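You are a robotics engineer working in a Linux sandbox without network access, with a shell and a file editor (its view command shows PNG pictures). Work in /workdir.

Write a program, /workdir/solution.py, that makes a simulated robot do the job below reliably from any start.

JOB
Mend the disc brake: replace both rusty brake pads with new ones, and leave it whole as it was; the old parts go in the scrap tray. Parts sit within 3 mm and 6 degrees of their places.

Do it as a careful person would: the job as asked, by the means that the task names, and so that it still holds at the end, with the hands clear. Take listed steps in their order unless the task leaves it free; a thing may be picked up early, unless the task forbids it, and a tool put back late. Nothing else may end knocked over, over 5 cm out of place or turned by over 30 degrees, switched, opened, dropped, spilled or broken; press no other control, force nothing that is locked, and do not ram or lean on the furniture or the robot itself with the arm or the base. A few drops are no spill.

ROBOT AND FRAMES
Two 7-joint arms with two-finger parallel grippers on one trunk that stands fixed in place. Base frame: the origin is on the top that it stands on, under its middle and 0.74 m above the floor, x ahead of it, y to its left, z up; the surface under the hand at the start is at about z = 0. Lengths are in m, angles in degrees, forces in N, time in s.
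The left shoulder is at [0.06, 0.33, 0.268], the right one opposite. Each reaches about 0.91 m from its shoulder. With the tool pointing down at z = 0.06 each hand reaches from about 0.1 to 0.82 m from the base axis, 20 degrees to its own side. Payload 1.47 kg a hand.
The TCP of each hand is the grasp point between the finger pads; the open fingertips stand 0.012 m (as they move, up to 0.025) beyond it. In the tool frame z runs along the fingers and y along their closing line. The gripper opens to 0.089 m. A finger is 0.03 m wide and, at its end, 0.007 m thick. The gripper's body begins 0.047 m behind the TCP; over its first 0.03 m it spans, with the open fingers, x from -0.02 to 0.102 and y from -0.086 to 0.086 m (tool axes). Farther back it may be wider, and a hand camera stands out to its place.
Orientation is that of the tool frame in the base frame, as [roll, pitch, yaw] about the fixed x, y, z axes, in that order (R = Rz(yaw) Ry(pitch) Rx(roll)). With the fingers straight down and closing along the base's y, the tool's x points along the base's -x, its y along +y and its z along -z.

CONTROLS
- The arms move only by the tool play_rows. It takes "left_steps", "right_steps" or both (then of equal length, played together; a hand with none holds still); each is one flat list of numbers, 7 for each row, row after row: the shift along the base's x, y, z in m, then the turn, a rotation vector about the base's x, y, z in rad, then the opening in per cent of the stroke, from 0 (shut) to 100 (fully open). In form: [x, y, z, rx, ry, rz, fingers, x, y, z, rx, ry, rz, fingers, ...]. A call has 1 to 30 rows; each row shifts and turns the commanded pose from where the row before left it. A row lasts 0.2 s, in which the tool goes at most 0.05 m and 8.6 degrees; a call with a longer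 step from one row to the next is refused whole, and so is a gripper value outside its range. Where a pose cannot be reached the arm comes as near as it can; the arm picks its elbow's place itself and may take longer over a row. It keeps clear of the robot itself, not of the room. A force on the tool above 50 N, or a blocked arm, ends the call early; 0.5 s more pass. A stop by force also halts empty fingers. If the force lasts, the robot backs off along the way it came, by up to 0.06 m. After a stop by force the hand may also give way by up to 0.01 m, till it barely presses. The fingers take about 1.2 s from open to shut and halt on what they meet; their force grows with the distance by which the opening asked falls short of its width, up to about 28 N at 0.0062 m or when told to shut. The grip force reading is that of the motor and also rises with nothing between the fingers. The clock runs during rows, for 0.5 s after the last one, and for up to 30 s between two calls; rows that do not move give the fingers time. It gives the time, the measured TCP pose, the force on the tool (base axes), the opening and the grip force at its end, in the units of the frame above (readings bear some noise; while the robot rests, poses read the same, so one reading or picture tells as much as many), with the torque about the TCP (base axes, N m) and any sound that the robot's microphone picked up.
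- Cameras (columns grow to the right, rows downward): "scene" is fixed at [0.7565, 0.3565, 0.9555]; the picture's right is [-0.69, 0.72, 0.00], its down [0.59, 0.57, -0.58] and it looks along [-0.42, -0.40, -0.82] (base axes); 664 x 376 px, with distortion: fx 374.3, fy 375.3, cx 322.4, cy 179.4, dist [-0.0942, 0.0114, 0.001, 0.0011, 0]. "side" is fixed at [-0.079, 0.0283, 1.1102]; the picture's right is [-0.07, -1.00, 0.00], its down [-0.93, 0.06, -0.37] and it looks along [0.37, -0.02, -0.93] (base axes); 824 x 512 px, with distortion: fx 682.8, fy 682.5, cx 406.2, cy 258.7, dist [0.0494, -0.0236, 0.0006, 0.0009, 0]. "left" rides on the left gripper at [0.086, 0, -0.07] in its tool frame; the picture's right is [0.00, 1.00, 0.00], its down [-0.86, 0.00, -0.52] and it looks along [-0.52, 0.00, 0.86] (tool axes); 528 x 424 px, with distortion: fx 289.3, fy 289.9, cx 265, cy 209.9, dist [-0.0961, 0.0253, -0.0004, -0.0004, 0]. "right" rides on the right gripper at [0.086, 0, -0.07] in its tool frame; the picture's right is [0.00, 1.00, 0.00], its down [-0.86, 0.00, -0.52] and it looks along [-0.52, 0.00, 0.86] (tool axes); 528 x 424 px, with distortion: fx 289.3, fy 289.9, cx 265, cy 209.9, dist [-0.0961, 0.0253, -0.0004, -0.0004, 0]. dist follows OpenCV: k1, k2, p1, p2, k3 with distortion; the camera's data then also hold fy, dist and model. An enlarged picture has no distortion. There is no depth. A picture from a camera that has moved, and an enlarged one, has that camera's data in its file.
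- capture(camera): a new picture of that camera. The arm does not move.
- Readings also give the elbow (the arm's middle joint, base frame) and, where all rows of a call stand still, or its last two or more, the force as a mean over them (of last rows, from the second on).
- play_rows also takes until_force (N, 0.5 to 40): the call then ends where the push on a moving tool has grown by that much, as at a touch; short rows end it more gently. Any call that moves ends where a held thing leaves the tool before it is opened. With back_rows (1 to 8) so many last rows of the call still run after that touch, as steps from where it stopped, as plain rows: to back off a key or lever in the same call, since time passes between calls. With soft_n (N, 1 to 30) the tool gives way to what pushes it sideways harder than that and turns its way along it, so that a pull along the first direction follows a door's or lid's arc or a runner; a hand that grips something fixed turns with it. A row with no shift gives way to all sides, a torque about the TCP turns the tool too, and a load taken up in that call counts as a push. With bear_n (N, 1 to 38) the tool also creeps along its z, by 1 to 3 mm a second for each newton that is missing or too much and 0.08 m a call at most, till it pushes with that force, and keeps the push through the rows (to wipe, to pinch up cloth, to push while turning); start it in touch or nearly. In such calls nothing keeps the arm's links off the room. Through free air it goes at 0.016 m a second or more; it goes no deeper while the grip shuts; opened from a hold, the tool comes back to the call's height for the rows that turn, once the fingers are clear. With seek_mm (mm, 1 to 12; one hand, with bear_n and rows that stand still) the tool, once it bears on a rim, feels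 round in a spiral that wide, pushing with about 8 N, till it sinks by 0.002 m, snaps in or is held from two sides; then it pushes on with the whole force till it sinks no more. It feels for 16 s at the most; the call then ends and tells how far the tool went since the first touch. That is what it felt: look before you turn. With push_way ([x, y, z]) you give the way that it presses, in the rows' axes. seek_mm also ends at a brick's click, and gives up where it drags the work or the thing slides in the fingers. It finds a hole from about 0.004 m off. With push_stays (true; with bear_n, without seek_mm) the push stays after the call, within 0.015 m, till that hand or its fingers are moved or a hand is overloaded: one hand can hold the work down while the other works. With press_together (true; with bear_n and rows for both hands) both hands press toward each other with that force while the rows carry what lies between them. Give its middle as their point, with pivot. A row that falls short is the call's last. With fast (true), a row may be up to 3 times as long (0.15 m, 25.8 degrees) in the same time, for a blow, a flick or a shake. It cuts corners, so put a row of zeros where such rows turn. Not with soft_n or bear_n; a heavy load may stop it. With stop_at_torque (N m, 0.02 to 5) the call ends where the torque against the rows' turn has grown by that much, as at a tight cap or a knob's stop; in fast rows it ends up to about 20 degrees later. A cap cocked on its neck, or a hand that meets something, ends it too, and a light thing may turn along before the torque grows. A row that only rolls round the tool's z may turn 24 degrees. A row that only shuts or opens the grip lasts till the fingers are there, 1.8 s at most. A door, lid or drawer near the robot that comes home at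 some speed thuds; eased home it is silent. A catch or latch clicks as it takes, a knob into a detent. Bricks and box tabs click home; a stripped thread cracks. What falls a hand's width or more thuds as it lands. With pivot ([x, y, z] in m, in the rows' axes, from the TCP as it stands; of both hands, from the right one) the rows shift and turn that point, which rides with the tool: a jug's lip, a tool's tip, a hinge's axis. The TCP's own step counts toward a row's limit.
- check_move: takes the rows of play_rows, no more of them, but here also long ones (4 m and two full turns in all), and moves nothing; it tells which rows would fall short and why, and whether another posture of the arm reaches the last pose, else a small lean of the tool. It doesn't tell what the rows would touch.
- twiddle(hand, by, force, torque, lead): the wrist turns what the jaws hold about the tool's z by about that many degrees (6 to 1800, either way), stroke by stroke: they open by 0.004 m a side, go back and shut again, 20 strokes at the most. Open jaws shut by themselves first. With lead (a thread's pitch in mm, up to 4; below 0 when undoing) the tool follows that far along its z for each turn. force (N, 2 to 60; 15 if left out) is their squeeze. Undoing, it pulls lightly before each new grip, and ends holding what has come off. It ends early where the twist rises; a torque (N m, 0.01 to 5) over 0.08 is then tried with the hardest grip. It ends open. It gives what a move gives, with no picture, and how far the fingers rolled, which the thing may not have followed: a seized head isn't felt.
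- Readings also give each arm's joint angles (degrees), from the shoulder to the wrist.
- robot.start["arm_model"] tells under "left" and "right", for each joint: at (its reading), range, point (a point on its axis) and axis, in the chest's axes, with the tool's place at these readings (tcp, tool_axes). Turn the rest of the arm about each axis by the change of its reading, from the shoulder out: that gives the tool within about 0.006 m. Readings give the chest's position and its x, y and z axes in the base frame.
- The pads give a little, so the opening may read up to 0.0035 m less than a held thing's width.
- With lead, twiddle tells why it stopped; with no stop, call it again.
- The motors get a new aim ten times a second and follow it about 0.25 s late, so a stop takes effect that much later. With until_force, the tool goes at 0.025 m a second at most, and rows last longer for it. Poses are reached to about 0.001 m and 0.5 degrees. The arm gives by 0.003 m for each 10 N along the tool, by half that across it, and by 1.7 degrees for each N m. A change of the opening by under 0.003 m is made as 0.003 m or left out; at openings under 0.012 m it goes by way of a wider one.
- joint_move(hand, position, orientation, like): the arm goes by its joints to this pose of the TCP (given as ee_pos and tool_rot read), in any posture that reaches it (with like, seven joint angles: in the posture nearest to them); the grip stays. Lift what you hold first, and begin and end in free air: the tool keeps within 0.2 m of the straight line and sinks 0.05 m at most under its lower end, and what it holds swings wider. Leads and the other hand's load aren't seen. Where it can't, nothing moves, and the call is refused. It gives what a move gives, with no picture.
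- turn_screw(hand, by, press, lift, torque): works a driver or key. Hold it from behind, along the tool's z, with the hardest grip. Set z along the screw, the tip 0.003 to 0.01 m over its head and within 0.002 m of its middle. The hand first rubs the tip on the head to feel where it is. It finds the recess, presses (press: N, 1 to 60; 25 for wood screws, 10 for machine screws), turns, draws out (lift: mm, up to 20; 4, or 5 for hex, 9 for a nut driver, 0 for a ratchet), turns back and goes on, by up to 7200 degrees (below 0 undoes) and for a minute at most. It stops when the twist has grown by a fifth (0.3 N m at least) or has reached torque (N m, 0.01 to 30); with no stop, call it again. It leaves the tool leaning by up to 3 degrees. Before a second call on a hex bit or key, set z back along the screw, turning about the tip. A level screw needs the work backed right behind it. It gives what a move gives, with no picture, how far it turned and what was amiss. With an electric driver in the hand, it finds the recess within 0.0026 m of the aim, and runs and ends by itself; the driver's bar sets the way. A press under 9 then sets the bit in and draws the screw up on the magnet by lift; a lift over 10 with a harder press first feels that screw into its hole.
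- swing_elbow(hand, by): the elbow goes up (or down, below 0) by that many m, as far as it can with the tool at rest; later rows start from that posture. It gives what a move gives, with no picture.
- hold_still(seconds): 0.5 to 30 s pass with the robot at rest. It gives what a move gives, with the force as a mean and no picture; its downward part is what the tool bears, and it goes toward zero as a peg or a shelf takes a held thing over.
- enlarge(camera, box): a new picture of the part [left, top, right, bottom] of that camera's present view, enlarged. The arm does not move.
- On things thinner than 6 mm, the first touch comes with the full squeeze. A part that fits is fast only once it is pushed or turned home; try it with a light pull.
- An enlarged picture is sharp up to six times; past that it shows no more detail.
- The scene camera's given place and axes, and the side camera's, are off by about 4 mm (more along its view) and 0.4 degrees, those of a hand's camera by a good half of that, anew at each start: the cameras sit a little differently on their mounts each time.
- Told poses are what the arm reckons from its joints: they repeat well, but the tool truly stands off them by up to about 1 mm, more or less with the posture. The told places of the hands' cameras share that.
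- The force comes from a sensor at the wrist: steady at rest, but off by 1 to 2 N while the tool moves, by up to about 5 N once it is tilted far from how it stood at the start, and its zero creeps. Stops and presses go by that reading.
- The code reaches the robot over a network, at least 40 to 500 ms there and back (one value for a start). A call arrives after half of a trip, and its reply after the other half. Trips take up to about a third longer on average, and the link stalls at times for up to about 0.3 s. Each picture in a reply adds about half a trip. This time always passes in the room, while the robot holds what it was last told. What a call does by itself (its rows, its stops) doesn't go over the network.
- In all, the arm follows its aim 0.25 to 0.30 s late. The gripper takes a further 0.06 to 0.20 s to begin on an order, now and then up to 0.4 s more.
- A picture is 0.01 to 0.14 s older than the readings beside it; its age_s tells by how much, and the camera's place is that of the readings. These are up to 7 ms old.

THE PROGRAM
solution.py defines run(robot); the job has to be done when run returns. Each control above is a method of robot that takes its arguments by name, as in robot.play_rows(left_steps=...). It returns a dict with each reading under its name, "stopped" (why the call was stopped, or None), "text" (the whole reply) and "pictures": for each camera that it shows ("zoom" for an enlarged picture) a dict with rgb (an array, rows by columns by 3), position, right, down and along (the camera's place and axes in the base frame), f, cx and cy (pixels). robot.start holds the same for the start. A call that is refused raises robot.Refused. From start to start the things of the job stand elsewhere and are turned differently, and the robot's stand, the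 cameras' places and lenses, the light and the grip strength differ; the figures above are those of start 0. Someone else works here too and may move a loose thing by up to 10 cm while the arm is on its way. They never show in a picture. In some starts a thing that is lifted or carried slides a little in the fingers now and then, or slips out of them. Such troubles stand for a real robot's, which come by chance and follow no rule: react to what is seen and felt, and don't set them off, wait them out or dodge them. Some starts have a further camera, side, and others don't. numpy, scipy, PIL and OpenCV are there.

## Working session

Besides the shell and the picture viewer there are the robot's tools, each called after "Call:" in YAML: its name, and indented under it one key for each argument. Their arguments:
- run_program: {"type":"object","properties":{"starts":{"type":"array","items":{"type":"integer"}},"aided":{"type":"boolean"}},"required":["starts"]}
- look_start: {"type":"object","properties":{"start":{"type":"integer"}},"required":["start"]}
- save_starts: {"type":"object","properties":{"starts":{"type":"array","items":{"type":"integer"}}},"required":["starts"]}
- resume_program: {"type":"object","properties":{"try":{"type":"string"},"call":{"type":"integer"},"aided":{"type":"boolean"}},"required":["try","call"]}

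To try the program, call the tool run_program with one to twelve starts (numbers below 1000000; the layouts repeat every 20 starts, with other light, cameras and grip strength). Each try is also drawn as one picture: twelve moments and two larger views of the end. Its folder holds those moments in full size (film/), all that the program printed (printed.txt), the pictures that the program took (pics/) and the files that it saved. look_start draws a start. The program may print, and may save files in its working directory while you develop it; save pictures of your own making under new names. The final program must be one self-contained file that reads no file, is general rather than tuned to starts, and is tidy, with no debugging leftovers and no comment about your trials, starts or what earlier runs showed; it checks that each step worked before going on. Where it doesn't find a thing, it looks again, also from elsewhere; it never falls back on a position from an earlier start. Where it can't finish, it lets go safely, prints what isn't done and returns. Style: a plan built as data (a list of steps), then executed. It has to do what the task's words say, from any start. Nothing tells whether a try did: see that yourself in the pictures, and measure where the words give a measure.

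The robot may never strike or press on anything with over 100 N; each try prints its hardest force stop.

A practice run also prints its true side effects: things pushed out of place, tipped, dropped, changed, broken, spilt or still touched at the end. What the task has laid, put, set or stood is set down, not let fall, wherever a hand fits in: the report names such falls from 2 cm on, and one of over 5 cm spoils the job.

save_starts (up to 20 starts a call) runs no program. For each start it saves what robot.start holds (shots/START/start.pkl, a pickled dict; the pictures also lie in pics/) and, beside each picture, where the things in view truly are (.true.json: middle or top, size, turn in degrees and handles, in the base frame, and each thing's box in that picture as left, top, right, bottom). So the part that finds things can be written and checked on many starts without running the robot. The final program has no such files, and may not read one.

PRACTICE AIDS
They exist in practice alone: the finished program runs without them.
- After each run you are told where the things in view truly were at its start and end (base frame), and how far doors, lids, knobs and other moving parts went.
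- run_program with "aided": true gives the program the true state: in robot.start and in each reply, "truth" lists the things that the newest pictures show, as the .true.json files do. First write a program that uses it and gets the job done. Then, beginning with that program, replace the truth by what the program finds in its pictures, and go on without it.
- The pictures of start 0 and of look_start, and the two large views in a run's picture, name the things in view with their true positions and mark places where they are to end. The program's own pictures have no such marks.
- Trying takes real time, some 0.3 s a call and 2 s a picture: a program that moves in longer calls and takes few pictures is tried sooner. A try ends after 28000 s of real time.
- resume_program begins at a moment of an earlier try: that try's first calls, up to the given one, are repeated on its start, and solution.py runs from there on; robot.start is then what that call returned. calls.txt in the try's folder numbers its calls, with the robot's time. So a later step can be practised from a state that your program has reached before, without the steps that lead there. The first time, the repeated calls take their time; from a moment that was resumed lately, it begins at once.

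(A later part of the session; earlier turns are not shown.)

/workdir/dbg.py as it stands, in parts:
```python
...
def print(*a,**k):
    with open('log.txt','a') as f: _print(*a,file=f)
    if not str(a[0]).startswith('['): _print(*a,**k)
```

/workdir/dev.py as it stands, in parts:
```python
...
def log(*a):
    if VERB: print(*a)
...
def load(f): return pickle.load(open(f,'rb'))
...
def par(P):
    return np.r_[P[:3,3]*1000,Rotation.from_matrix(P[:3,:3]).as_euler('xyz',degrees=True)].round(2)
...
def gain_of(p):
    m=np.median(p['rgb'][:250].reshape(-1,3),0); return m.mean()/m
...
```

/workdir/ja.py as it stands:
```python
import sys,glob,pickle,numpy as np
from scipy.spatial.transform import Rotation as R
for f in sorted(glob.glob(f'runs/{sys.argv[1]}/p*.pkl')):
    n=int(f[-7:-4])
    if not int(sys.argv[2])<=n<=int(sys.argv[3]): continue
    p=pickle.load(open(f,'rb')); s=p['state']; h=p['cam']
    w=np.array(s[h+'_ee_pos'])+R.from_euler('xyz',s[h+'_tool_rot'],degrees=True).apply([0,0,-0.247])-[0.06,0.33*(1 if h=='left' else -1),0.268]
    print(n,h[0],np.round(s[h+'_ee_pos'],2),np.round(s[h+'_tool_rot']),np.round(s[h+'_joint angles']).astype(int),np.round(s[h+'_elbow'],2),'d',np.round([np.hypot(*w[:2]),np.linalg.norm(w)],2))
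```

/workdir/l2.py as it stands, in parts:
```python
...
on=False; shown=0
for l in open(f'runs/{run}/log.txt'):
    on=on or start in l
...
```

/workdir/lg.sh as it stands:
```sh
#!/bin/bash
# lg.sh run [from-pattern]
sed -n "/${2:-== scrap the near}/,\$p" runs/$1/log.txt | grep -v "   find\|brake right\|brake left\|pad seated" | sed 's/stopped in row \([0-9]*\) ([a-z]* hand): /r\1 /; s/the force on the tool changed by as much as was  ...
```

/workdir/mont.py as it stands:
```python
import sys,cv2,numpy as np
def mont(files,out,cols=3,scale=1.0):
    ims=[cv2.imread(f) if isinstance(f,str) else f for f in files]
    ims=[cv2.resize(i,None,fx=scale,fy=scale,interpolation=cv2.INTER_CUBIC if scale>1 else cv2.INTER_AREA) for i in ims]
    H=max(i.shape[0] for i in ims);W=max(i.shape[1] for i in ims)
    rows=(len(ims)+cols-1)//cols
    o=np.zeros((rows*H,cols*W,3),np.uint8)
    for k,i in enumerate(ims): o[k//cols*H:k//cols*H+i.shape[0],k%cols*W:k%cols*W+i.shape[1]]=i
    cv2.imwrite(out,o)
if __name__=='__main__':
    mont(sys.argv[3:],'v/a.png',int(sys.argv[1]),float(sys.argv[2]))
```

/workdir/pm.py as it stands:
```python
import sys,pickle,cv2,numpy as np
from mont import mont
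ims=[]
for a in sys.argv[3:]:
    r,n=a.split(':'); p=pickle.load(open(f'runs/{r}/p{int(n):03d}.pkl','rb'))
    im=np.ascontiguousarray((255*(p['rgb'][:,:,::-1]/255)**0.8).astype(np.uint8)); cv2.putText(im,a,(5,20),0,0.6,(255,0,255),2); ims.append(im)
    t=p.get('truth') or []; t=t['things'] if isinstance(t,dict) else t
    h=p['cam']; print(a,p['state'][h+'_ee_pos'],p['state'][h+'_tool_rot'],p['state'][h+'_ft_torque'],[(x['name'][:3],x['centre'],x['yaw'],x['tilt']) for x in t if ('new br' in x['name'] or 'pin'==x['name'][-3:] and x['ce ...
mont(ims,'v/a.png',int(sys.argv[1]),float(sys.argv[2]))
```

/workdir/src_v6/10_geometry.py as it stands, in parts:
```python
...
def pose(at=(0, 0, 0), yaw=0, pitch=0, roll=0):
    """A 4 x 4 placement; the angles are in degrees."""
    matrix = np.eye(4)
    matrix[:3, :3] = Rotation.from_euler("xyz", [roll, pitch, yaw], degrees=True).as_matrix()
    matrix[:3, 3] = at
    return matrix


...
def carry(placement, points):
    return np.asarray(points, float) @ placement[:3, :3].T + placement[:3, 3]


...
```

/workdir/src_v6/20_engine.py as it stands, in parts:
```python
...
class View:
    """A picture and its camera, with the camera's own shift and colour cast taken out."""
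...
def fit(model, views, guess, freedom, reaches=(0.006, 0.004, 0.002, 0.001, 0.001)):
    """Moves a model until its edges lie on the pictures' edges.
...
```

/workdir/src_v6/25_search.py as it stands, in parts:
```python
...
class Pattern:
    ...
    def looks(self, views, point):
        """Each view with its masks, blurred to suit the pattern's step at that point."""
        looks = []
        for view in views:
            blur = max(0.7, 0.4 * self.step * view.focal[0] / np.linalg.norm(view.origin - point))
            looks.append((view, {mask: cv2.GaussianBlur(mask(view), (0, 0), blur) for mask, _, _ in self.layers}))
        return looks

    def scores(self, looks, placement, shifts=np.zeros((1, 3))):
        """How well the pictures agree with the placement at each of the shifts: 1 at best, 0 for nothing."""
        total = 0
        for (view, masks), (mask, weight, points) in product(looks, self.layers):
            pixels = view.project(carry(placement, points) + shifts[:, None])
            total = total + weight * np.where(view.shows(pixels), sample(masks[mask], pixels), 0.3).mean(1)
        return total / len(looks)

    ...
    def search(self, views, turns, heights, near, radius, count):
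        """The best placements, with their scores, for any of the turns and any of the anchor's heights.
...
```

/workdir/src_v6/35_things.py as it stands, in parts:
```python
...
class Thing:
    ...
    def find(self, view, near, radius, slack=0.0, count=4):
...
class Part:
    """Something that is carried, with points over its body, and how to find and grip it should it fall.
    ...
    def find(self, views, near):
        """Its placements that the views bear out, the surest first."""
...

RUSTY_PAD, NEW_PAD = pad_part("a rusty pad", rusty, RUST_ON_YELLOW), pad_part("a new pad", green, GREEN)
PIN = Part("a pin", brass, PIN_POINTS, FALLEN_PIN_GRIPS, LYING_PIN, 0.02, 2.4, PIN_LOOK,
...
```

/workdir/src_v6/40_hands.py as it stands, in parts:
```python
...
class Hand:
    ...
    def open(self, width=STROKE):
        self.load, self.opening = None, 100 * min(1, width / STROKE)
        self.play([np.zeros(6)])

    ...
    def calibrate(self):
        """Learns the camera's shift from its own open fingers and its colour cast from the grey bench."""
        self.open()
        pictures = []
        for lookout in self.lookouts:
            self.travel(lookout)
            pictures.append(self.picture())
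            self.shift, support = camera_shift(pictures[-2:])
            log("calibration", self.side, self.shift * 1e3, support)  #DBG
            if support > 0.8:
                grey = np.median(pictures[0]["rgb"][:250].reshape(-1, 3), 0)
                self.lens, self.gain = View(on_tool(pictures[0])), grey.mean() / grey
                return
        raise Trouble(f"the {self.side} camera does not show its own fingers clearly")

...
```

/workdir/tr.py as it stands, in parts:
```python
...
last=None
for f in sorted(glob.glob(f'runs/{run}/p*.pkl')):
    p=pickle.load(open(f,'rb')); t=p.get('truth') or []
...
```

Call:
run_program:
  starts: [1,2,3,4,5,7]
  aided: true

```text
start 1: the program ran to its end; ended at 966 s after 648 calls; force stops 0; side effects: none; picture: runs/030_start1/film.png
truly, at the start (base frame, m): new brake pad middle [0.194, 0.218, 0.067], turned -54.0 degrees; new brake pad middle [0.248, 0.256, 0.067], turned 126.0 degrees; retaining pin middle [0.378, 0.103, 0.15], turned -90.0 degrees; retaining pin middle [0.378, 0.047, 0.15], turned -90.0 degrees; rusty brake pad middle [0.372, 0.075, 0.153], turned -90.0 degrees; rusty brake pad middle [0.408, 0.075, 0.153], turned 90.0 degrees; scrap tray inside top [0.496, -0.245, 0.004], turned -107.0 degrees; pad holder middle [0.215, 0.233, 0.014], turned -54.0 degrees; leaflet middle [0.677, 0.425, 0.133], turned -89.0 degrees; pin dish middle [0.27, -0.19, 0.006], turned -90.0 degrees
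truly, at the end (base frame, m): new brake pad middle [0.408, 0.075, 0.153], turned 90.0 degrees; new brake pad middle [0.372, 0.074, 0.153], turned -90.0 degrees; retaining pin middle [0.378, 0.103, 0.15], turned -90.0 degrees; retaining pin middle [0.378, 0.047, 0.15], turned -90.0 degrees; rusty brake pad middle [0.488, -0.268, 0.012], turned 163.0 degrees; rusty brake pad middle [0.505, -0.213, 0.026], turned -17.0 degrees; scrap tray inside top [0.496, -0.245, 0.004], turned -107.0 degrees
scrap the near rusty pad: a rusty pad was not found
scrap the far rusty pad: a rusty pad was not found
Done.

start 2: the program ran to its end; ended at 727 s after 548 calls; force stops 0; side effects: none; picture: runs/030_start2/film.png
truly, at the start (base frame, m): new brake pad middle [0.329, 0.284, 0.067], turned -77.0 degrees; new brake pad middle [0.393, 0.299, 0.067], turned 103.0 degrees; retaining pin middle [0.378, 0.053, 0.15], turned -90.0 degrees; retaining pin middle [0.378, -0.003, 0.15], turned -90.0 degrees; rusty brake pad middle [0.372, 0.025, 0.153], turned -90.0 degrees; rusty brake pad middle [0.408, 0.025, 0.153], turned 90.0 degrees; scrap tray inside top [0.48, -0.287, 0.004], turned -94.0 degrees; pad holder middle [0.354, 0.29, 0.014], turned -77.0 degrees; pin dish middle [0.27, -0.24, 0.006], turned -90.0 degrees; scrap tray middle [0.48, -0.287, 0.023], turned -94.0 degrees
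truly, at the end (base frame, m): new brake pad middle [0.408, 0.025, 0.153], turned 90.0 degrees; new brake pad middle [0.372, 0.025, 0.153], turned -90.0 degrees; retaining pin middle [0.378, 0.053, 0.15], turned -89.0 degrees; retaining pin middle [0.378, -0.003, 0.15], turned -90.0 degrees; rusty brake pad middle [0.478, -0.313, 0.012], turned 177.0 degrees; rusty brake pad middle [0.481, -0.253, 0.025], turned -4.0 degrees; scrap tray inside top [0.48, -0.287, 0.004], turned -94.0 degrees
scrap the near rusty pad: a rusty pad was not found
scrap the far rusty pad: a rusty pad was not found
Done.

start 3: the program ran to its end; ended at 763 s after 535 calls; force stops 0; side effects: none; picture: runs/030_start3/film.png
truly, at the start (base frame, m): new brake pad middle [0.239, 0.283, 0.067], turned -97.0 degrees; new brake pad middle [0.305, 0.275, 0.067], turned 83.0 degrees; retaining pin middle [0.328, 0.053, 0.15], turned -90.0 degrees; retaining pin middle [0.328, -0.003, 0.15], turned -90.0 degrees; rusty brake pad middle [0.322, 0.025, 0.153], turned -90.0 degrees; rusty brake pad middle [0.358, 0.025, 0.153], turned 90.0 degrees; scrap tray inside top [0.418, -0.277, 0.004], turned -104.0 degrees; scrap tray middle [0.418, -0.277, 0.023], turned -104.0 degrees; pad holder middle [0.265, 0.28, 0.014], turned -97.0 degrees; pin dish middle [0.22, -0.24, 0.006], turned -90.0 degrees; leaflet middle [0.532, 0.385, 0.133], turned -69.0 degrees; brake fluid bottle middle [0.66, -0.295, 0.109], turned -98.0 degrees
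truly, at the end (base frame, m): new brake pad middle [0.358, 0.024, 0.153], turned 90.0 degrees; new brake pad middle [0.322, 0.024, 0.153], turned -90.0 degrees; retaining pin middle [0.328, 0.053, 0.15], turned -90.0 degrees; retaining pin middle [0.328, -0.003, 0.15], turned -90.0 degrees; rusty brake pad middle [0.411, -0.301, 0.012], turned 166.0 degrees; rusty brake pad middle [0.423, -0.243, 0.025], turned -14.0 degrees; scrap tray inside top [0.418, -0.277, 0.004], turned -104.0 degrees; leaflet middle [0.532, 0.385, 0.133], turned -69.0 degrees; pad holder middle [0.265, 0.28, 0.014], turned -97.0 degrees
scrap the near rusty pad: a rusty pad was not found
scrap the far rusty pad: a rusty pad was not found
Done.

start 4: the program ran to its end; ended at 1223 s after 1056 calls; force stops 0; side effects: none; picture: runs/030_start4/film.png
truly, at the start (base frame, m): new brake pad middle [0.361, 0.34, 0.067], turned -53.0 degrees; new brake pad middle [0.414, 0.38, 0.067], turned 127.0 degrees; retaining pin middle [0.378, 0.103, 0.15], turned -90.0 degrees; retaining pin middle [0.378, 0.047, 0.15], turned -90.0 degrees; rusty brake pad middle [0.372, 0.075, 0.153], turned -90.0 degrees; rusty brake pad middle [0.408, 0.075, 0.153], turned 90.0 degrees; scrap tray inside top [0.459, -0.257, 0.004], turned -85.0 degrees; brake fluid bottle middle [0.71, -0.245, 0.109], turned -98.0 degrees; pad holder middle [0.382, 0.356, 0.014], turned -53.0 degrees; scrap tray middle [0.459, -0.257, 0.023], turned -85.0 degrees; brake cleaner can middle [0.68, -0.395, 0.097], turned -76.0 degrees; leaflet middle [0.666, 0.417, 0.133], turned -85.0 degrees
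truly, at the end (base frame, m): new brake pad middle [0.408, 0.075, 0.153], turned 90.0 degrees; new brake pad middle [0.411, 0.385, 0.085], turned 105.0 degrees; retaining pin middle [0.309, 0.102, 0.144], turned -88.0 degrees; retaining pin middle [0.31, 0.047, 0.145], turned -88.0 degrees; rusty brake pad middle [0.46, -0.281, 0.012], turned -175.0 degrees; rusty brake pad middle [0.455, -0.223, 0.026], turned 5.0 degrees; scrap tray inside top [0.459, -0.257, 0.004], turned -85.0 degrees; pad holder middle [0.382, 0.354, 0.014], turned -51.0 degrees
scrap the near rusty pad: a rusty pad was not found
scrap the far rusty pad: a rusty pad was not found
fit the second new pad: a new pad slipped out of the fingers
fit the second new pad: a new pad was not found
fit the second new pad: a new pad was not found
fit the second new pad: a new pad was not found
fit the second new pad: a new pad was not found
fit the second new pad: a new pad was not found
Not done: fit the second new pad; clear the left hand; start the left pin; advance the left pin; press the left pin home; start the right pin; advance the right pin; press the right pin home; clear the right hand

start 5: the program ran to its end; ended at 327 s after 279 calls; force stops 0; side effects: none; picture: runs/030_start5/film.png
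truly, at the start (base frame, m): new brake pad middle [0.201, 0.245, 0.067], turned -80.0 degrees; new brake pad middle [0.266, 0.256, 0.067], turned 100.0 degrees; retaining pin middle [0.378, 0.053, 0.15], turned -90.0 degrees; retaining pin middle [0.378, -0.003, 0.15], turned -90.0 degrees; rusty brake pad middle [0.372, 0.025, 0.153], turned -90.0 degrees; rusty brake pad middle [0.408, 0.025, 0.153], turned 90.0 degrees; scrap tray inside top [0.495, -0.268, 0.004], turned -51.0 degrees; pad holder middle [0.226, 0.249, 0.014], turned -80.0 degrees
truly, at the end (base frame, m): new brake pad middle [0.201, 0.245, 0.067], turned -80.0 degrees; new brake pad middle [0.266, 0.256, 0.067], turned 100.0 degrees; retaining pin middle [0.31, 0.052, 0.145], turned -88.0 degrees; retaining pin middle [0.31, -0.004, 0.145], turned -88.0 degrees; rusty brake pad middle [0.509, -0.288, 0.012], turned -141.0 degrees; rusty brake pad middle [0.408, 0.025, 0.153], turned 90.0 degrees; scrap tray inside top [0.495, -0.268, 0.004], turned -51.0 degrees; scrap tray middle [0.495, -0.268, 0.023], turned -51.0 degrees; brake fluid bottle middle [0.71, -0.295, 0.109], turned -98.0 degrees; leaflet middle [0.552, 0.365, 0.133], turned -79.0 degrees; pin dish middle [0.27, -0.24, 0.006], turned -90.0 degrees
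 aim
scrap the near rusty pad: the right arm fell short of its aim
clear the right hand: the right arm fell short of its aim
clear the right hand: the right arm fell short of its aim
clear the right hand: the right arm fell short of its aim
clear the right hand: the right arm fell short of its aim
clear the right hand: the right arm fell short of its aim
clear the right hand: the right arm fell short of its aim
scrap the far rusty pad: the right arm fell short of its aim
scrap the far rusty pad: the right arm fell short of its aim
scrap the far rusty pad: the right arm fell short of its aim
scrap the far rusty pad: the right arm fell short of its aim
scrap the far rusty pad: the right arm fell short of its aim
scrap the far rusty pad: the right arm fell short of its aim
scrap the far rusty pad: the right arm fell short of its aim
scrap the far rusty pad: the right arm fell short of its aim
scrap the far rusty pad: the right arm fell short of its aim
scrap the far rusty pad: the right arm fell short of its aim
scrap the far rusty pad: the right arm fell short of its aim
scrap the far rusty pad: the right arm fell short of its aim
clear the right hand: the right arm fell short of its aim
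clear the right hand: the right arm fell short of its aim
clear the right hand: the right arm fell short of its aim
clear the right hand: the right arm fell short of its aim
clear the right hand: the right arm fell short of its aim
clear the right hand: the right arm fell short of its aim
clear the right hand: the right arm fell short of its aim
clear the right hand: the right arm fell short of its aim
clear the right hand: the right arm fell short of its aim
clear the right hand: the right arm fell short of its aim
clear the right hand: the right arm fell short of its aim
clear the right hand: the right arm fell short of its aim
clear the right hand: the right arm fell short of its aim
clear the right hand: the right arm fell short of its aim
clear the right hand: the right arm fell short of its aim
clear the right hand: the right arm fell short of its aim
clear the right hand: the right arm fell short of its aim
clear the right hand: the right arm fell short of its aim
Not done: scrap the near rusty pad; scrap the far rusty pad; clear the right hand; fit the first new pad; fit the second new pad; clear the left hand; start the left pin; advance the left pin; press the left pin home; start the right pin; advance the right pin; press the right pin home; clear the right hand

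start 7: the program ran to its end; ended at 797 s after 584 calls; force stops 0; side effects: none; picture: runs/030_start7/film.png
truly, at the start (base frame, m): new brake pad middle [0.218, 0.186, 0.067], turned -55.0 degrees; new brake pad middle [0.272, 0.224, 0.067], turned 125.0 degrees; retaining pin middle [0.378, -0.047, 0.15], turned -90.0 degrees; retaining pin middle [0.378, -0.103, 0.15], turned -90.0 degrees; rusty brake pad middle [0.372, -0.075, 0.153], turned -90.0 degrees; rusty brake pad middle [0.408, -0.075, 0.153], turned 90.0 degrees; scrap tray inside top [0.44, -0.349, 0.004], turned -89.0 degrees; leaflet middle [0.568, 0.242, 0.133], turned -78.0 degrees; pad holder middle [0.239, 0.201, 0.014], turned -55.0 degrees
truly, at the end (base frame, m): new brake pad middle [0.408, -0.075, 0.153], turned 90.0 degrees; new brake pad middle [0.372, -0.074, 0.153], turned -90.0 degrees; retaining pin middle [0.378, -0.047, 0.15], turned -90.0 degrees; retaining pin middle [0.378, -0.103, 0.15], turned -90.0 degrees; rusty brake pad middle [0.441, -0.373, 0.012], turned -178.0 degrees; rusty brake pad middle [0.439, -0.314, 0.026], turned 2.0 degrees; scrap tray inside top [0.44, -0.349, 0.004], turned -89.0 degrees; pin dish middle [0.27, -0.34, 0.006], turned -90.0 degrees
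scrap the near rusty pad: a rusty pad was not found
scrap the far rusty pad: a rusty pad was not found
Done.
```

```bash
cd /workdir && for s in 1 2 3 4 5 7; do echo "--- $s"; grep -E "tray growth" runs/030_start$s/log.txt | sed 's/  */ /g' | cut -c1-170; done; ./lg.sh 030_start5 "== scrap the near" | head -20; ./lg.sh 030_start4 "== fit the second" | head -40
```

```text
--- 1
[179 286s] tray growth 0.3306923 rim 0.80792385
[301 416s] tray growth 0.32966167 rim 0.822023
[331 470s] tray growth 0.18785208 rim 0.8081715
[443 614s] tray growth 0.18715799 rim 0.8243283
--- 2
[172 232s] tray growth 0.33232373 rim 0.82534724
[247 302s] tray growth 0.3289296 rim 0.8266812
[278 349s] tray growth 0.19569665 rim 0.8146509
[335 408s] tray growth 0.18020129 rim 0.82748866
--- 3
[181 262s] tray growth 0.33296388 rim 0.79944324
[253 340s] tray growth 0.32785517 rim 0.803763
[284 388s] tray growth 0.19769984 rim 0.79184
[324 443s] tray growth 0.20238048 rim 0.80775577
--- 4
[179 236s] tray growth 0.33577156 rim 0.81719583
[320 348s] tray growth 0.3262558 rim 0.82597727
[351 393s] tray growth 0.21007967 rim 0.81830823
[454 491s] tray growth 0.20572042 rim 0.82060194
--- 5
[173 230s] tray growth 0.35373205 rim 0.8072118
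--- 7
[172 236s] tray growth 0.3104915 rim 0.862453
[287 366s] tray growth 0.3182245 rim 0.88227797
[318 411s] tray growth 0.11375719 rim 0.85858566
[390 504s] tray growth 0.12448615 rim 0.876453
[144 190s] == scrap the near rusty pad
[146 192s] there 1.0
[163 216s] pad in hand [ 8.5 -0.7 -0.5 -0.6 -6.  -0.2] [ 467.4 -240.2   86.     0.    53.6  -50. ] tool [  -5.8    0.9  100.3  179.6   28.7 -180. ] 0.9865
[167 224s] laid 54.0383 0.0889 [ 531.3 -316.1   33.9  179.8  -25.4  128.9] [-0.2  0.4  1.3]
[173 230s] tray growth 0.3537 rim 0.8072
[173 230s] == scrap the near rusty pad
[176 234s] there 0.0
[188 245s]    spot [ 0.4847 -0.281   0.02  ] 3
[188 245s]    fallen a rusty pad [ 472.5 -246.7   15.4 -141.9   88.7  167. ] 0.84 0.71
[188 245s]    fallen a rusty pad [ 472.5 -246.7   15.4 -141.7   88.7  167.2] 0.84 0.71
[188 245s]    fallen a rusty pad [ 472.5 -246.7   15.4 -141.7   88.7  167.1] 0.84 0.71
[198 258s]    spot [0.482 0.14  0.02 ] 1
[205 262s]    spot [ 0.584 -0.108  0.02 ] 1
[217 274s]    spot [ 0.501 -0.519  0.02 ] 3
[229 283s]    spot [0.476 0.012 0.02 ] 2
[229 283s]    fallen a rusty pad [402.5  28.3 111.2   3.3   6.2   3.3] 0.19 0.7
[229 283s]    fallen a rusty pad [399.3  22.3 127.2  -1.   10.6  -2. ] 0.14 0.57
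[229 283s]    fallen a rusty pad [413.4 -17.2 232.1 140.9   4.  179.7] 0.17 0.51
scrap the near rusty pad: a rusty pad was not found
[235 286s] short [ 516.5 -295.8  165.  -180.   -25.   130. ] [ 525.5  -15.1  297.4 -179.9  -22.5  174.8] [28.6, 67.9, 15.2, -3.6, 0.9, 133.7, -137.7]
[491 545s] == fit the second new pad
[493 546s] there 0.0
[495 553s] racked pad False [ 417.1  381.1   10.3    0.    -0.4 -143.1] 0.9636
[508 570s]    STOP r5 the held thing left the tool; the commanded pose is now the measured one [([0.4208, 0.3842, 0.3156], [0.0, -0.9, -1.0], 0.0)]
[509 571s] LOST a new pad [ 417.3  381.   214.5    0.    -0.4 -143.1] r5 the held thing left the tool; the commanded pose is now the measured one
fit the second new pad: a new pad slipped out of the fingers
[512 580s] == fit the second new pad
[514 581s] there 0.0
[524 587s]    spot [0.6711 0.5541 0.02  ] 1
[536 600s]    spot [0.447 0.419 0.02 ] 3
[536 600s]    fallen a new pad [ 399.   453.7  103.7 -116.2   15.5 -172.3] 0.46 0.47
[536 600s]    fallen a new pad [ 432.8  334.   114.6  122.1   15.5 -154.5] 0.37 0.45
[536 600s]    fallen a new pad [403.  452.2 109.3 106.2  31.2  23.7] 0.36 0.45
[545 608s]    spot [0.471 0.033 0.02 ] 2
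[545 608s]    fallen a new pad [402.9  76.8 111.7   1.    7.6   0.3] 0.62 0.6
[545 608s]    fallen a new pad [399.1  75.5 117.1  -0.2  10.2  -0.3] 0.48 0.58
[545 608s]    fallen a new pad [ 426.9   63.   289.9 -170.8   10.     3.6] 0.43 0.47
[555 616s]    spot [ 0.462 -0.041  0.02 ] 1
[567 624s]    spot [0.51 0.1  0.02] 2
[567 624s]    fallen a new pad [416.7 121.5 218.7 134.1   3.9   1.9] 0.49 0.49
[567 624s]    fallen a new pad [395.1  74.5 127.   -1.8  16.   -0.3] 0.39 0.54
[567 624s]    fallen a new pad [ 411.7   12.6  217.3  113.5    7.5 -177.4] 0.43 0.48
[579 635s] unwind [146.9, -31.0, -107.7, 68.8, -18.7, 116.4, -145.3]
[581 638s] unwound [85.3, -34.4, -45.7, 106.5, -9.8, 112.9, -134.7]
fit the second new pad: a new pad was not found
[611 689s] == fit the second new pad
[613 690s] there 0.0
[618 693s] unwind [74.8, -15.2, -84.8, 102.6, -1.5, 95.8, -140.0]
[620 697s] unwound [72.0, -28.3, -39.0, 106.9, -5.2, 111.6, -142.1]
[625 700s]    spot [0.6701 0.5531 0.02  ] 1
[637 711s]    spot [0.447 0.421 0.02 ] 3
[637 711s]    fallen a new pad [ 436.8  349.8  127.4  132.     9.4 -149.1] 0.43 0.45
[637 711s]    fallen a new pad [402.9 455.5 111.8 107.1  33.1  24.4] 0.38 0.47
[637 711s]    fallen a new pad [ 432.7  378.8  164.2 -175.5   14.   -21.8] 0.34 0.46
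[646 719s]    spot [0.47  0.037 0.02 ] 2
[646 719s]    fallen a new pad [402.8  78.  113.6   1.5   7.7   0.5] 0.59 0.59
[646 719s]    fallen a new pad [401.8  81.8 115.2   4.1   8.3   1.3] 0.52 0.61
[646 719s]    fallen a new pad [ 420.6   70.3  283.2 -176.3    6.3   -5.8] 0.36 0.47
[656 728s]    spot [ 0.463 -0.04   0.02 ] 1
[668 734s]    spot [0.51 0.1  0.02] 2
```

```bash
cd /workdir && ls runs/030_start4/p5[23]*.pkl runs/030_start1/p17*.pkl; python3 pm.py 3 1 030_start1:179 030_start1:331 030_start4:529 030_start4:532 030_start4:536 2>&1 | cut -c1-300; python3 ja.py 030_start5 205 240
```

```text
runs/030_start1/p179.pkl
runs/030_start4/p521.pkl
runs/030_start4/p527.pkl
runs/030_start4/p530.pkl
runs/030_start4/p533.pkl
runs/030_start4/p536.pkl
030_start1:179 [0.4852, -0.2744, 0.1499] [-179.7, -25.2, 72.7] [-0.04, 0.04, 0.01] [('rus', [0.488, -0.268, 0.012], 163.0, 90)]
030_start1:331 [0.4857, -0.2751, 0.1503] [-180.0, -24.6, 73.0] [-0.05, -0.07, -0.04] [('rus', [0.488, -0.268, 0.012], 163.0, 90), ('rus', [0.505, -0.213, 0.026], -17.0, 75)]
Traceback (most recent call last):
  File "/workdir/pm.py", line 5, in <module>
    r,n=a.split(':'); p=pickle.load(open(f'runs/{r}/p{int(n):03d}.pkl','rb'))
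                                    ~~~~^^^^^^^^^^^^^^^^^^^^^^^^^^^^^^^^^^^^
FileNotFoundError: [Errno 2] No such file or directory: 'runs/030_start4/p529.pkl'
208 r [ 0.36 -0.36  0.36] [180. -20. 160.] [  -1  -17   -7  111    3  106 -167] [ 0.03 -0.34  0.56] d [0.38 0.5 ]
211 r [ 0.49 -0.7   0.31] [-180.  -22.  102.] [ -37   45  -24   40   27  118 -151] [ 0.24 -0.49  0.44] d [0.64 0.7 ]
214 r [ 0.41 -0.52  0.31] [-180.  -22.  117.] [ -10    1  -24  101   10   97 -152] [ 0.11 -0.36  0.56] d [0.48 0.55]
217 r [ 0.61 -0.45  0.31] [-180.  -22.  131.] [ -12   43  -14   41   21  116 -149] [ 0.29 -0.39  0.45] d [0.64 0.7 ]
220 r [ 0.33 -0.04  0.36] [-180.  -15. -180.] [  30   -6   10  101   11   97 -140] [ 0.07 -0.31  0.56] d [0.44 0.55]
224 r [ 0.43 -0.06  0.31] [-180.  -22.  180.] [  25   12    6   87   10   99 -149] [ 0.16 -0.28  0.54] d [0.54 0.6 ]
229 r [0.52 0.01 0.31] [179. -22. 180.] [  28   54   14   22    3  122 -141] [ 0.29 -0.2   0.4 ] d [0.65 0.71]
```

```bash
cd /workdir && python3 pm.py 3 1 030_start1:179 030_start1:331 030_start4:527 030_start4:530 030_start4:533 030_start4:536 2>&1 | cut -c1-300; sed -n '229,240p' runs/030_start5/calls.txt | cut -c1-250
```

```text
030_start1:179 [0.4852, -0.2744, 0.1499] [-179.7, -25.2, 72.7] [-0.04, 0.04, 0.01] [('rus', [0.488, -0.268, 0.012], 163.0, 90)]
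030_start1:331 [0.4857, -0.2751, 0.1503] [-180.0, -24.6, 73.0] [-0.05, -0.07, -0.04] [('rus', [0.488, -0.268, 0.012], 163.0, 90), ('rus', [0.505, -0.213, 0.026], -17.0, 75)]
030_start4:527 [0.3199, 0.2201, 0.3994] [-179.6, -19.9, 180.0] [0.12, 0.11, -0.04] [('rus', [0.46, -0.281, 0.012], -175.0, 90), ('rus', [0.455, -0.223, 0.026], 5.0, 75)]
030_start4:530 [0.5449, 0.3284, 0.3112] [179.9, -22.2, -144.3] [0.1, 0.07, -0.02] [('rus', [0.46, -0.281, 0.012], -175.0, 90), ('rus', [0.455, -0.223, 0.026], 5.0, 75)]
030_start4:533 [0.3611, 0.4325, 0.3089] [179.6, -21.8, -126.7] [0.09, 0.06, 0.01] [('rus', [0.46, -0.281, 0.012], -175.0, 90), ('rus', [0.455, -0.223, 0.026], 5.0, 75)]
030_start4:536 [0.4636, 0.5986, 0.3102] [-179.8, -21.8, -110.2] [0.1, 0.03, 0.03] [('rus', [0.46, -0.281, 0.012], -175.0, 90), ('rus', [0.455, -0.223, 0.026], 5.0, 75)]
229 283.5 s enlarge
230 284.9 s check_move
231 285.0 s check_move
232 285.2 s check_move
233 285.3 s check_move
234 285.4 s check_move
235 286.5 s play_rows
236 287.6 s play_rows
237 288.5 s play_rows
238 289.4 s play_rows
239 290.3 s play_rows
240 291.2 s play_rows
```

View /workdir/v/a.png

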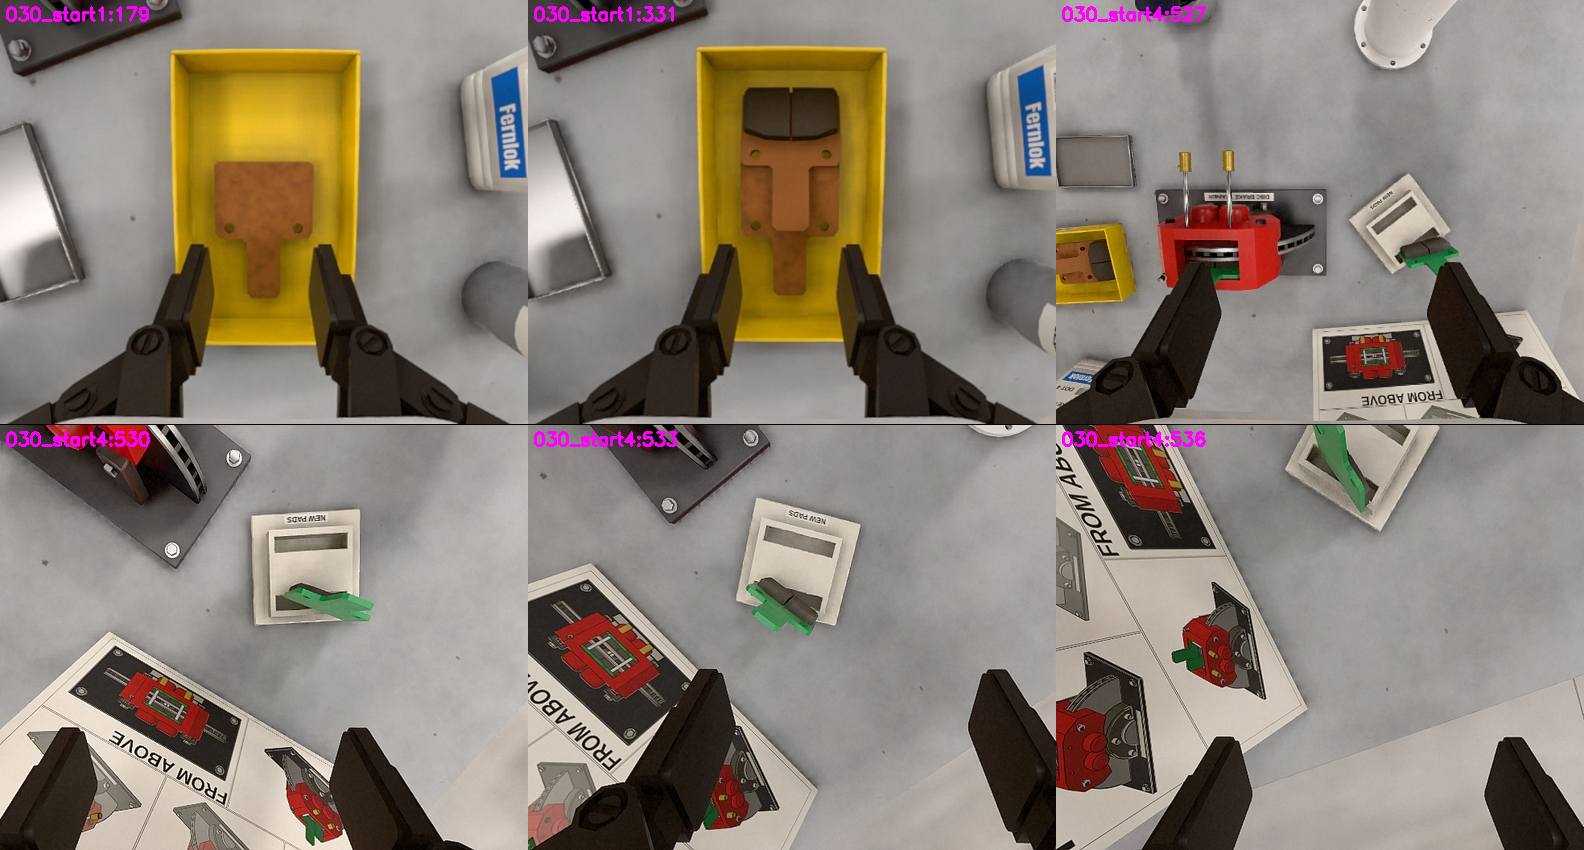

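```bash
cd /workdir && cat dev.py | head -60; cat t_l.py | head -50; python3 - <<'E'
import pickle
p=pickle.load(open('runs/030_start4/p533.pkl','rb')); t=p['truth']; t=t['things'] if isinstance(t,dict) else t
for x in t:
    if 'new' in x['name'] or 'leaf' in x['name']: print(x)
E
```

```text
import glob,pickle,json,sys
for f in sorted(glob.glob('/workdir/src/*.py')): exec(compile(open(f).read(),f,'exec'))
np.set_printoptions(precision=4,suppress=True,linewidth=170)
from mont import mont
def log(*a):
    if VERB: print(*a)
VERB=False
def load(f): return pickle.load(open(f,'rb'))
def draw(view,model,P,scale=2,reach=None,im=None,col=(0,255,255)):
    if im is None:
        im=cv2.resize(np.clip(view.rgb[:,:,::-1]*255,0,255).astype(np.uint8),None,fx=scale,fy=scale,interpolation=cv2.INTER_CUBIC)
    for e in model:
        w=e.placed(P); px=view.project(w.at[w.seen_from(view.origin)])
        for u in px: cv2.circle(im,tuple(int(round(x)) for x in (u+0.5)*scale-0.5),1,col,-1)
    return im
def par(P):
    return np.r_[P[:3,3]*1000,Rotation.from_matrix(P[:3,:3]).as_euler('xyz',degrees=True)].round(2)
def adjust(make,p0,data,iters=3,reach=0.001,reg=1e-3):
    """refine model parameters; data = list of (view, placement)"""
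    p=np.array(p0,float)
    for it in range(iters):
        J=[];r=[]
        m0=make(p); ms=[make(p+1e-6*e) for e in np.eye(len(p))]
        for view,P in data:
            for k,e in enumerate(m0):
                at,n,px,_=find_edges(view,e,P,reach)
                if not len(at): continue
                idx=[np.argmin(np.abs(e.at-a).sum(1)) for a in at]
                f=lambda m:np.sum((view.project(carry(P,m[k].at[idx]))-px)*n,1)
                r0=f(m0); r.append(r0); J.append(np.stack([(f(m)-r0)/1e-6 if len(m[k].at)==len(e.at) else 0*r0 for m in ms],1))
        J=np.vstack(J);r=np.concatenate(r); w=1/(1+r**2/1.0)**2
        p-=np.linalg.solve(J.T@(J*w[:,None])+np.eye(len(p))*reg*1e9,J.T@(w*r))
    return p,np.median(np.abs(r))
def truthB(s):
    th={}
    for f in glob.glob(f'/workdir/shots/{s%20}/pics/*.true.json'):
        for t in json.load(open(f))['things']: th.setdefault(t['name'],{})[tuple(t.get('centre',t.get('top')))]=t
    B=np.mean(list(th['rusty brake pad']),0)*[1,1,0]
    return B,th
def calib(s,h):
    names={'left':['surveyL','calL1'],'right':['surveyR','calR1','dish','tray']}[h]
    return camera_shift([load(f'/workdir/runs/008_start{s}/{n}.pkl') for n in names])[0]
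def ortho(view,P,yr,zr,res=0.0002,x=0):
    ys=np.arange(yr[0],yr[1],res); zs=np.arange(zr[1],zr[0],-res)
    Y,Z=np.meshgrid(ys,zs); pts=carry(P,np.stack([0*Y+x,Y,Z],-1)); px=view.project(pts).astype(np.float32)
    im=cv2.remap(np.clip(view.rgb[:,:,::-1]**0.7*255,0,255).astype(np.uint8),px[...,0],px[...,1],cv2.INTER_CUBIC)
    for y in np.arange(-0.2,0.2,0.01):
        u=int(round((y-yr[0])/res)); cv2.line(im,(u,0),(u,8),(255,0,0)); cv2.putText(im,'%d'%round(y*1000),(u-8,20),0,0.35,(255,0,0))
        w=int(round((zr[1]-y)/res)); cv2.line(im,(0,w),(8,w),(255,0,0)); cv2.putText(im,'%d'%round(y*1000),(10,w+3),0,0.35,(255,0,0))
    return im
def gain_of(p):
    m=np.median(p['rgb'][:250].reshape(-1,3),0); return m.mean()/m
_c={}
def V(s,n,run='008',h=None):
    h=h or ('left' if n in('surveyL','calL','calL1','rack') else 'right')
    if (s,h) not in _c: _c[s,h]=(calib(s,h),gain_of(load(f'/workdir/runs/008_start{s}/survey{h[0].upper()}.pkl')))
    return View(load(f'/workdir/runs/{run}_start{s}/{n}.pkl'),*_c[s,h])
from dev import *
for s in range(20):
    B,th=truthB(s)
    print(s,B[:2].round(3),{k:[ (kk[:2], v.get('yaw',v.get('turn'))) for kk,v in vv.items()] for k,vv in th.items() if k in('pin dish','scrap tray','pad holder')})
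st=load('shots/0/start.pkl')
print(json.dumps(st['arm_model']['right']))
print(st['right_joint angles'])
{'name': 'new brake pad', 'centre': [0.408, 0.075, 0.153], 'size': [0.08, 0.015, 0.114], 'yaw': 90.0, 'tilt': 0, 'foot_top_z': [0.096, 0.21]}
{'name': 'new brake pad', 'centre': [0.411, 0.385, 0.085], 'size': [0.08, 0.015, 0.114], 'yaw': 105.0, 'tilt': 0, 'foot_top_z': [0.028, 0.142]}
{'name': 'leaflet', 'centre': [0.666, 0.417, 0.133], 'size': [0.42, 0.193, 0.265], 'yaw': -85.0, 'tilt': 0, 'foot_top_z': [0.0, 0.265]}
```

```bash
cd /workdir && cat > t_u.py <<'E'
from dev import *
import dev,re,time
def cal(run,side):
    for l in open(f'runs/{run}/log.txt'):
        m=re.search(r'calibration '+side+r' \[([^\]]*)\]',l)
        if m: sh=np.array(m[1].split(),float)/1e3
    n=min(int(f[-7:-4]) for f in glob.glob(f'runs/{run}/p*.pkl') if len(f.split('/')[-1])==8 and load(f)['cam']==side) if 0 else None
    for f in sorted(glob.glob(f'runs/{run}/p0*.pkl')):
        p=load(f)
        if p['cam']==side: return sh,gain_of(p)
if __name__=='__main__':
    run='030_start4'; c=cal(run,'left')
    views=[View(load(f'runs/{run}/p{n}.pkl'),*c) for n in (530,533,536)]
    lo=View(load(f'runs/{run}/p527.pkl'),*c)
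    for yaw in (15,195):
        T=pose((0.411,0.385,0.028),yaw)@pose((-0.005,0,0))
        for v in views+[lo]:
            print(yaw,NEW_PAD.pattern.scores(NEW_PAD.pattern.looks([v],T[:3,3]),T), fit(NEW_PAD.edges,[v],T,NEW_PAD.freedom)[1])
        P,s=fit(NEW_PAD.edges,views,T,NEW_PAD.freedom); print(par(P),s)
    dev.VERB=True
    NEW_PAD.find(views,(0.447,0.419,0.02))
E
python3 t_u.py
```

```text
15 [0.1519] 0.2169811320754717
15 [0.0542] 0.3888888888888889
15 [0.0794] 0.0
15 [0.1827] 0.3333333333333333
[405.54 380.82  26.93  -4.05  -0.07  14.44] 0.109375
195 [0.5925] 0.8301886792452831
195 [0.7439] 0.9166666666666666
195 [0.2161] 0.8148148148148148
195 [0.6306] 0.5660377358490566
[ 415.45  389.5    26.52   -0.58   -0.01 -164.79] 0.7873134328358209
   fallen a new pad [ 398.99  453.65  103.72 -116.15   15.52 -172.25] 0.46 0.47
   fallen a new pad [ 432.76  333.99  114.63  122.12   15.49 -154.49] 0.37 0.45
   fallen a new pad [402.97 452.19 109.29 106.16  31.2   23.72] 0.36 0.45
```

```bash
cd /workdir && nproc && cat > t_r.py <<'E'
# regression of Part.find on all logged spots
from t_u import *
import os
from multiprocessing import Pool
def cases(runs):
    out=[]
    for d in sorted(sum((glob.glob(f'runs/{r}_start*') for r in runs),[])):
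        run=d.split('/')[1]; lines=open(d+'/log.txt').read().splitlines(); seen=set(); step=''
        for i,l in enumerate(lines):
            if '==' in l: step=l
            m=re.match(r'\[(\d+) \d+s\]    spot \[([^\]]*)\] (\d)',l)
            if not m or int(m[3])<2: continue
            n=int(m[1]); spot=np.array(m[2].split(),float)
            fs=[f'{d}/p{k:03d}.pkl' for k in range(n,n-25,-1) if os.path.exists(f'{d}/p{k:03d}.pkl')][:int(m[3])][::-1]
            p=load(fs[-1]); t=p.get('truth') or []; t=t['things'] if isinstance(t,dict) else t
            part='RUSTY_PAD' if 'rusty' in step else 'PIN' if ' pin' in step else 'NEW_PAD'
            name={'RUSTY_PAD':'rusty brake','NEW_PAD':'new brake','PIN':'retaining'}[part]
            tr=[(x['centre'],x['tilt']) for x in t if name in x['name'] and np.linalg.norm(x['centre'][:2]-spot[:2])<0.09]
            key=(tuple(spot.round(2)),str(tr))
            if key in seen: continue
            seen.add(key); out.append((run,n,fs,spot,part,tr,p['cam']))
    return out
def one(c):
    run,n,fs,spot,part,tr,side=c; k=cal(run,side); views=[View(load(f),*k) for f in fs]
    t=time.time(); found=globals()[part].find(views,spot); t=time.time()-t
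    mid=(0.0525,0,0) if part=='PIN' else (0,0,0.057)
    cs=[carry(f,mid) for f in found]
    miss=[x for x in tr if all(np.linalg.norm(x[0]-c)>0.009 for c in cs)]
    false=[c.round(3) for c in cs if all(np.linalg.norm(x[0]-c)>0.009 for x in tr)]
    return run,n,len(fs),len(tr),miss,false,t
if __name__=='__main__':
    cs=cases(sys.argv[1:]); res=Pool(4).map(one,cs,1)
    for r in res:
        if r[4] or r[5]: print(r[:6])
    print(len(cs),'cases',sum(r[3] for r in res),'truths',sum(len(r[4]) for r in res),'missed',sum(len(r[5]) for r in res),'false','time',np.mean([r[6] for r in res]))
E
time OMP_NUM_THREADS=1 python3 t_r.py 029 030
```

```text
2
('029_start0', 168, 3, 1, [], [array([0.336, 0.174, 0.085]), array([0.344, 0.192, 0.083])])
('029_start5', 185, 3, 1, [([0.267, 0.253, 0.067], 0)], [])
('029_start8', 44, 3, 2, [([0.234, 0.248, 0.085], 0), ([0.283, 0.24, 0.067], 0)], [])
('029_start8', 206, 3, 1, [], [array([0.306, 0.136, 0.015])])
('029_start8', 289, 3, 2, [([0.279, 0.204, 0.048], 38), ([0.271, 0.249, 0.067], 5)], [])
('029_start9', 44, 3, 2, [([0.346, 0.279, 0.067], 8)], [])
('030_start1', 223, 3, 0, [], [array([ 0.486, -0.269,  0.015])])
('030_start1', 242, 3, 1, [([0.408, 0.075, 0.153], 0)], [])
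('030_start1', 346, 3, 2, [([0.505, -0.213, 0.026], 75)], [])
('030_start1', 355, 3, 1, [([0.505, -0.213, 0.026], 75)], [array([ 0.486, -0.27 ,  0.015])])
('030_start2', 293, 3, 2, [([0.481, -0.253, 0.025], 75)], [])
('030_start3', 221, 2, 1, [([0.358, 0.025, 0.153], 0)], [])
('030_start3', 250, 3, 1, [([0.358, 0.025, 0.153], 0)], [])
('030_start3', 299, 3, 2, [([0.423, -0.243, 0.025], 75)], [])
('030_start4', 240, 3, 1, [([0.408, 0.075, 0.153], 0)], [])
('030_start4', 366, 3, 2, [([0.455, -0.223, 0.026], 75)], [])
('030_start4', 383, 3, 1, [([0.455, -0.223, 0.026], 75)], [array([ 0.459, -0.283,  0.017])])
('030_start4', 536, 3, 1, [([0.411, 0.385, 0.085], 0)], [])
('030_start4', 545, 2, 1, [([0.408, 0.075, 0.153], 0)], [])
('030_start4', 646, 2, 1, [([0.408, 0.075, 0.153], 0)], [])
('030_start5', 229, 2, 1, [([0.408, 0.025, 0.153], 0)], [])
('030_start7', 208, 3, 1, [([0.408, -0.075, 0.153], 0)], [])
('030_start7', 242, 3, 1, [([0.408, -0.075, 0.153], 0)], [])
('030_start7', 254, 3, 0, [], [array([ 0.44 , -0.375,  0.015])])
('030_start7', 266, 3, 1, [([0.408, -0.075, 0.153], 0)], [])
('030_start7', 333, 3, 2, [([0.439, -0.314, 0.026], 75)], [])
('030_start7', 375, 3, 1, [([0.439, -0.314, 0.026], 75)], [array([ 0.441, -0.375,  0.015])])
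83 cases 74 truths 25 missed 8 false time 8.225991125566413
real	2m54.589s
user	5m41.472s
sys	0m0.641s
```

```bash
cd /workdir && cat > t_v.py <<'E'
from t_r import *
import dev
cs={(c[0],c[1]):c for c in cases(['029','030'])}
dev.VERB=True
NEW_PAD.turns+= [pose(yaw=yaw) for yaw in range(0,180,10)]
for k in [('029_start8',44),('030_start4',536),('029_start8',289),('029_start9',44),('029_start5',185),('029_start0',168)]:
    print(k,cs[k][5],cs[k][3]); print(one(cs[k])[4:])
ims=[]
for k in [('029_start8',44),('029_start8',289),('029_start0',168)]:
    for f in cs[k][2]: ims.append(np.ascontiguousarray(load(f)['rgb'][:,:,::-1]))
mont(ims,'v/a.png',3,1)
E
python3 t_v.py
```

```text
('029_start8', 44) [([0.234, 0.248, 0.085], 0), ([0.283, 0.24, 0.067], 0)] [0.3    0.2391 0.02  ]
   fallen a new pad [228.55 248.1   29.66   0.41   0.21 154.81] 0.73 0.56
   fallen a new pad [287.99 237.51  11.54   0.26   0.38 156.13] 0.76 0.53
   fallen a new pad [287.99 237.51  11.54   0.26   0.38 156.13] 0.76 0.53
([], [], 3.277315855026245)
('030_start4', 536) [([0.411, 0.385, 0.085], 0)] [0.447 0.419 0.02 ]
   fallen a new pad [414.73 389.84  26.82   0.89   0.32  15.62] 0.84 0.58
   fallen a new pad [ 398.99  453.65  103.72 -116.15   15.52 -172.25] 0.46 0.47
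   fallen a new pad [ 432.76  333.99  114.63  122.12   15.49 -154.49] 0.37 0.45
([], [], 2.5486621856689453)
('029_start8', 289) [([0.279, 0.204, 0.048], 38), ([0.271, 0.249, 0.067], 5)] [0.2989 0.2203 0.02  ]
   fallen a new pad [281.42 205.74   5.09   8.08  27.37 111.01] 0.37 0.6
   fallen a new pad [281.4  205.73   5.09   8.1   27.37 111.02] 0.37 0.6
   fallen a new pad [ 282.13  244.29  107.3  -164.26   45.44  118.95] 0.38 0.56
([([0.279, 0.204, 0.048], 38), ([0.271, 0.249, 0.067], 5)], [], 6.4181694984436035)
('029_start9', 44) [([0.316, 0.19, 0.022], 74), ([0.346, 0.279, 0.067], 8)] [0.3133 0.196  0.02  ]
   fallen a new pad [327.95 139.54   0.37  -0.52  72.25 104.03] 0.94 0.85
   fallen a new pad [327.95 139.54   0.38  -0.53  72.26 104.02] 0.94 0.85
   fallen a new pad [327.95 139.54   0.38  -0.52  72.25 104.02] 0.94 0.85
([([0.346, 0.279, 0.067], 8)], [], 5.286739826202393)
('029_start5', 185) [([0.267, 0.253, 0.067], 0)] [0.2927 0.3078 0.02  ]
   fallen a new pad [271.71 253.16  10.67  -0.17   0.04   9.34] 0.83 0.45
   fallen a new pad [271.71 253.14  10.67  -0.19   0.04   9.35] 0.83 0.43
   fallen a new pad [288.57 181.29  77.33 -93.67  37.64   7.04] 0.33 0.42
([], [], 2.0548095703125)
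('029_start0', 168) [([0.338, 0.184, 0.067], 0)] [0.3362 0.221  0.02  ]
   fallen a new pad [341.3  183.58   9.43   0.16   0.22 -17.63] 0.89 0.49
   fallen a new pad [341.3  183.58   9.43   0.16   0.22 -17.63] 0.89 0.49
   fallen a new pad [341.3  183.59   9.42  -0.17  -0.23 162.37] 0.89 0.47
([], [array([0.336, 0.174, 0.085]), array([0.344, 0.192, 0.083])], 2.089728832244873)
```

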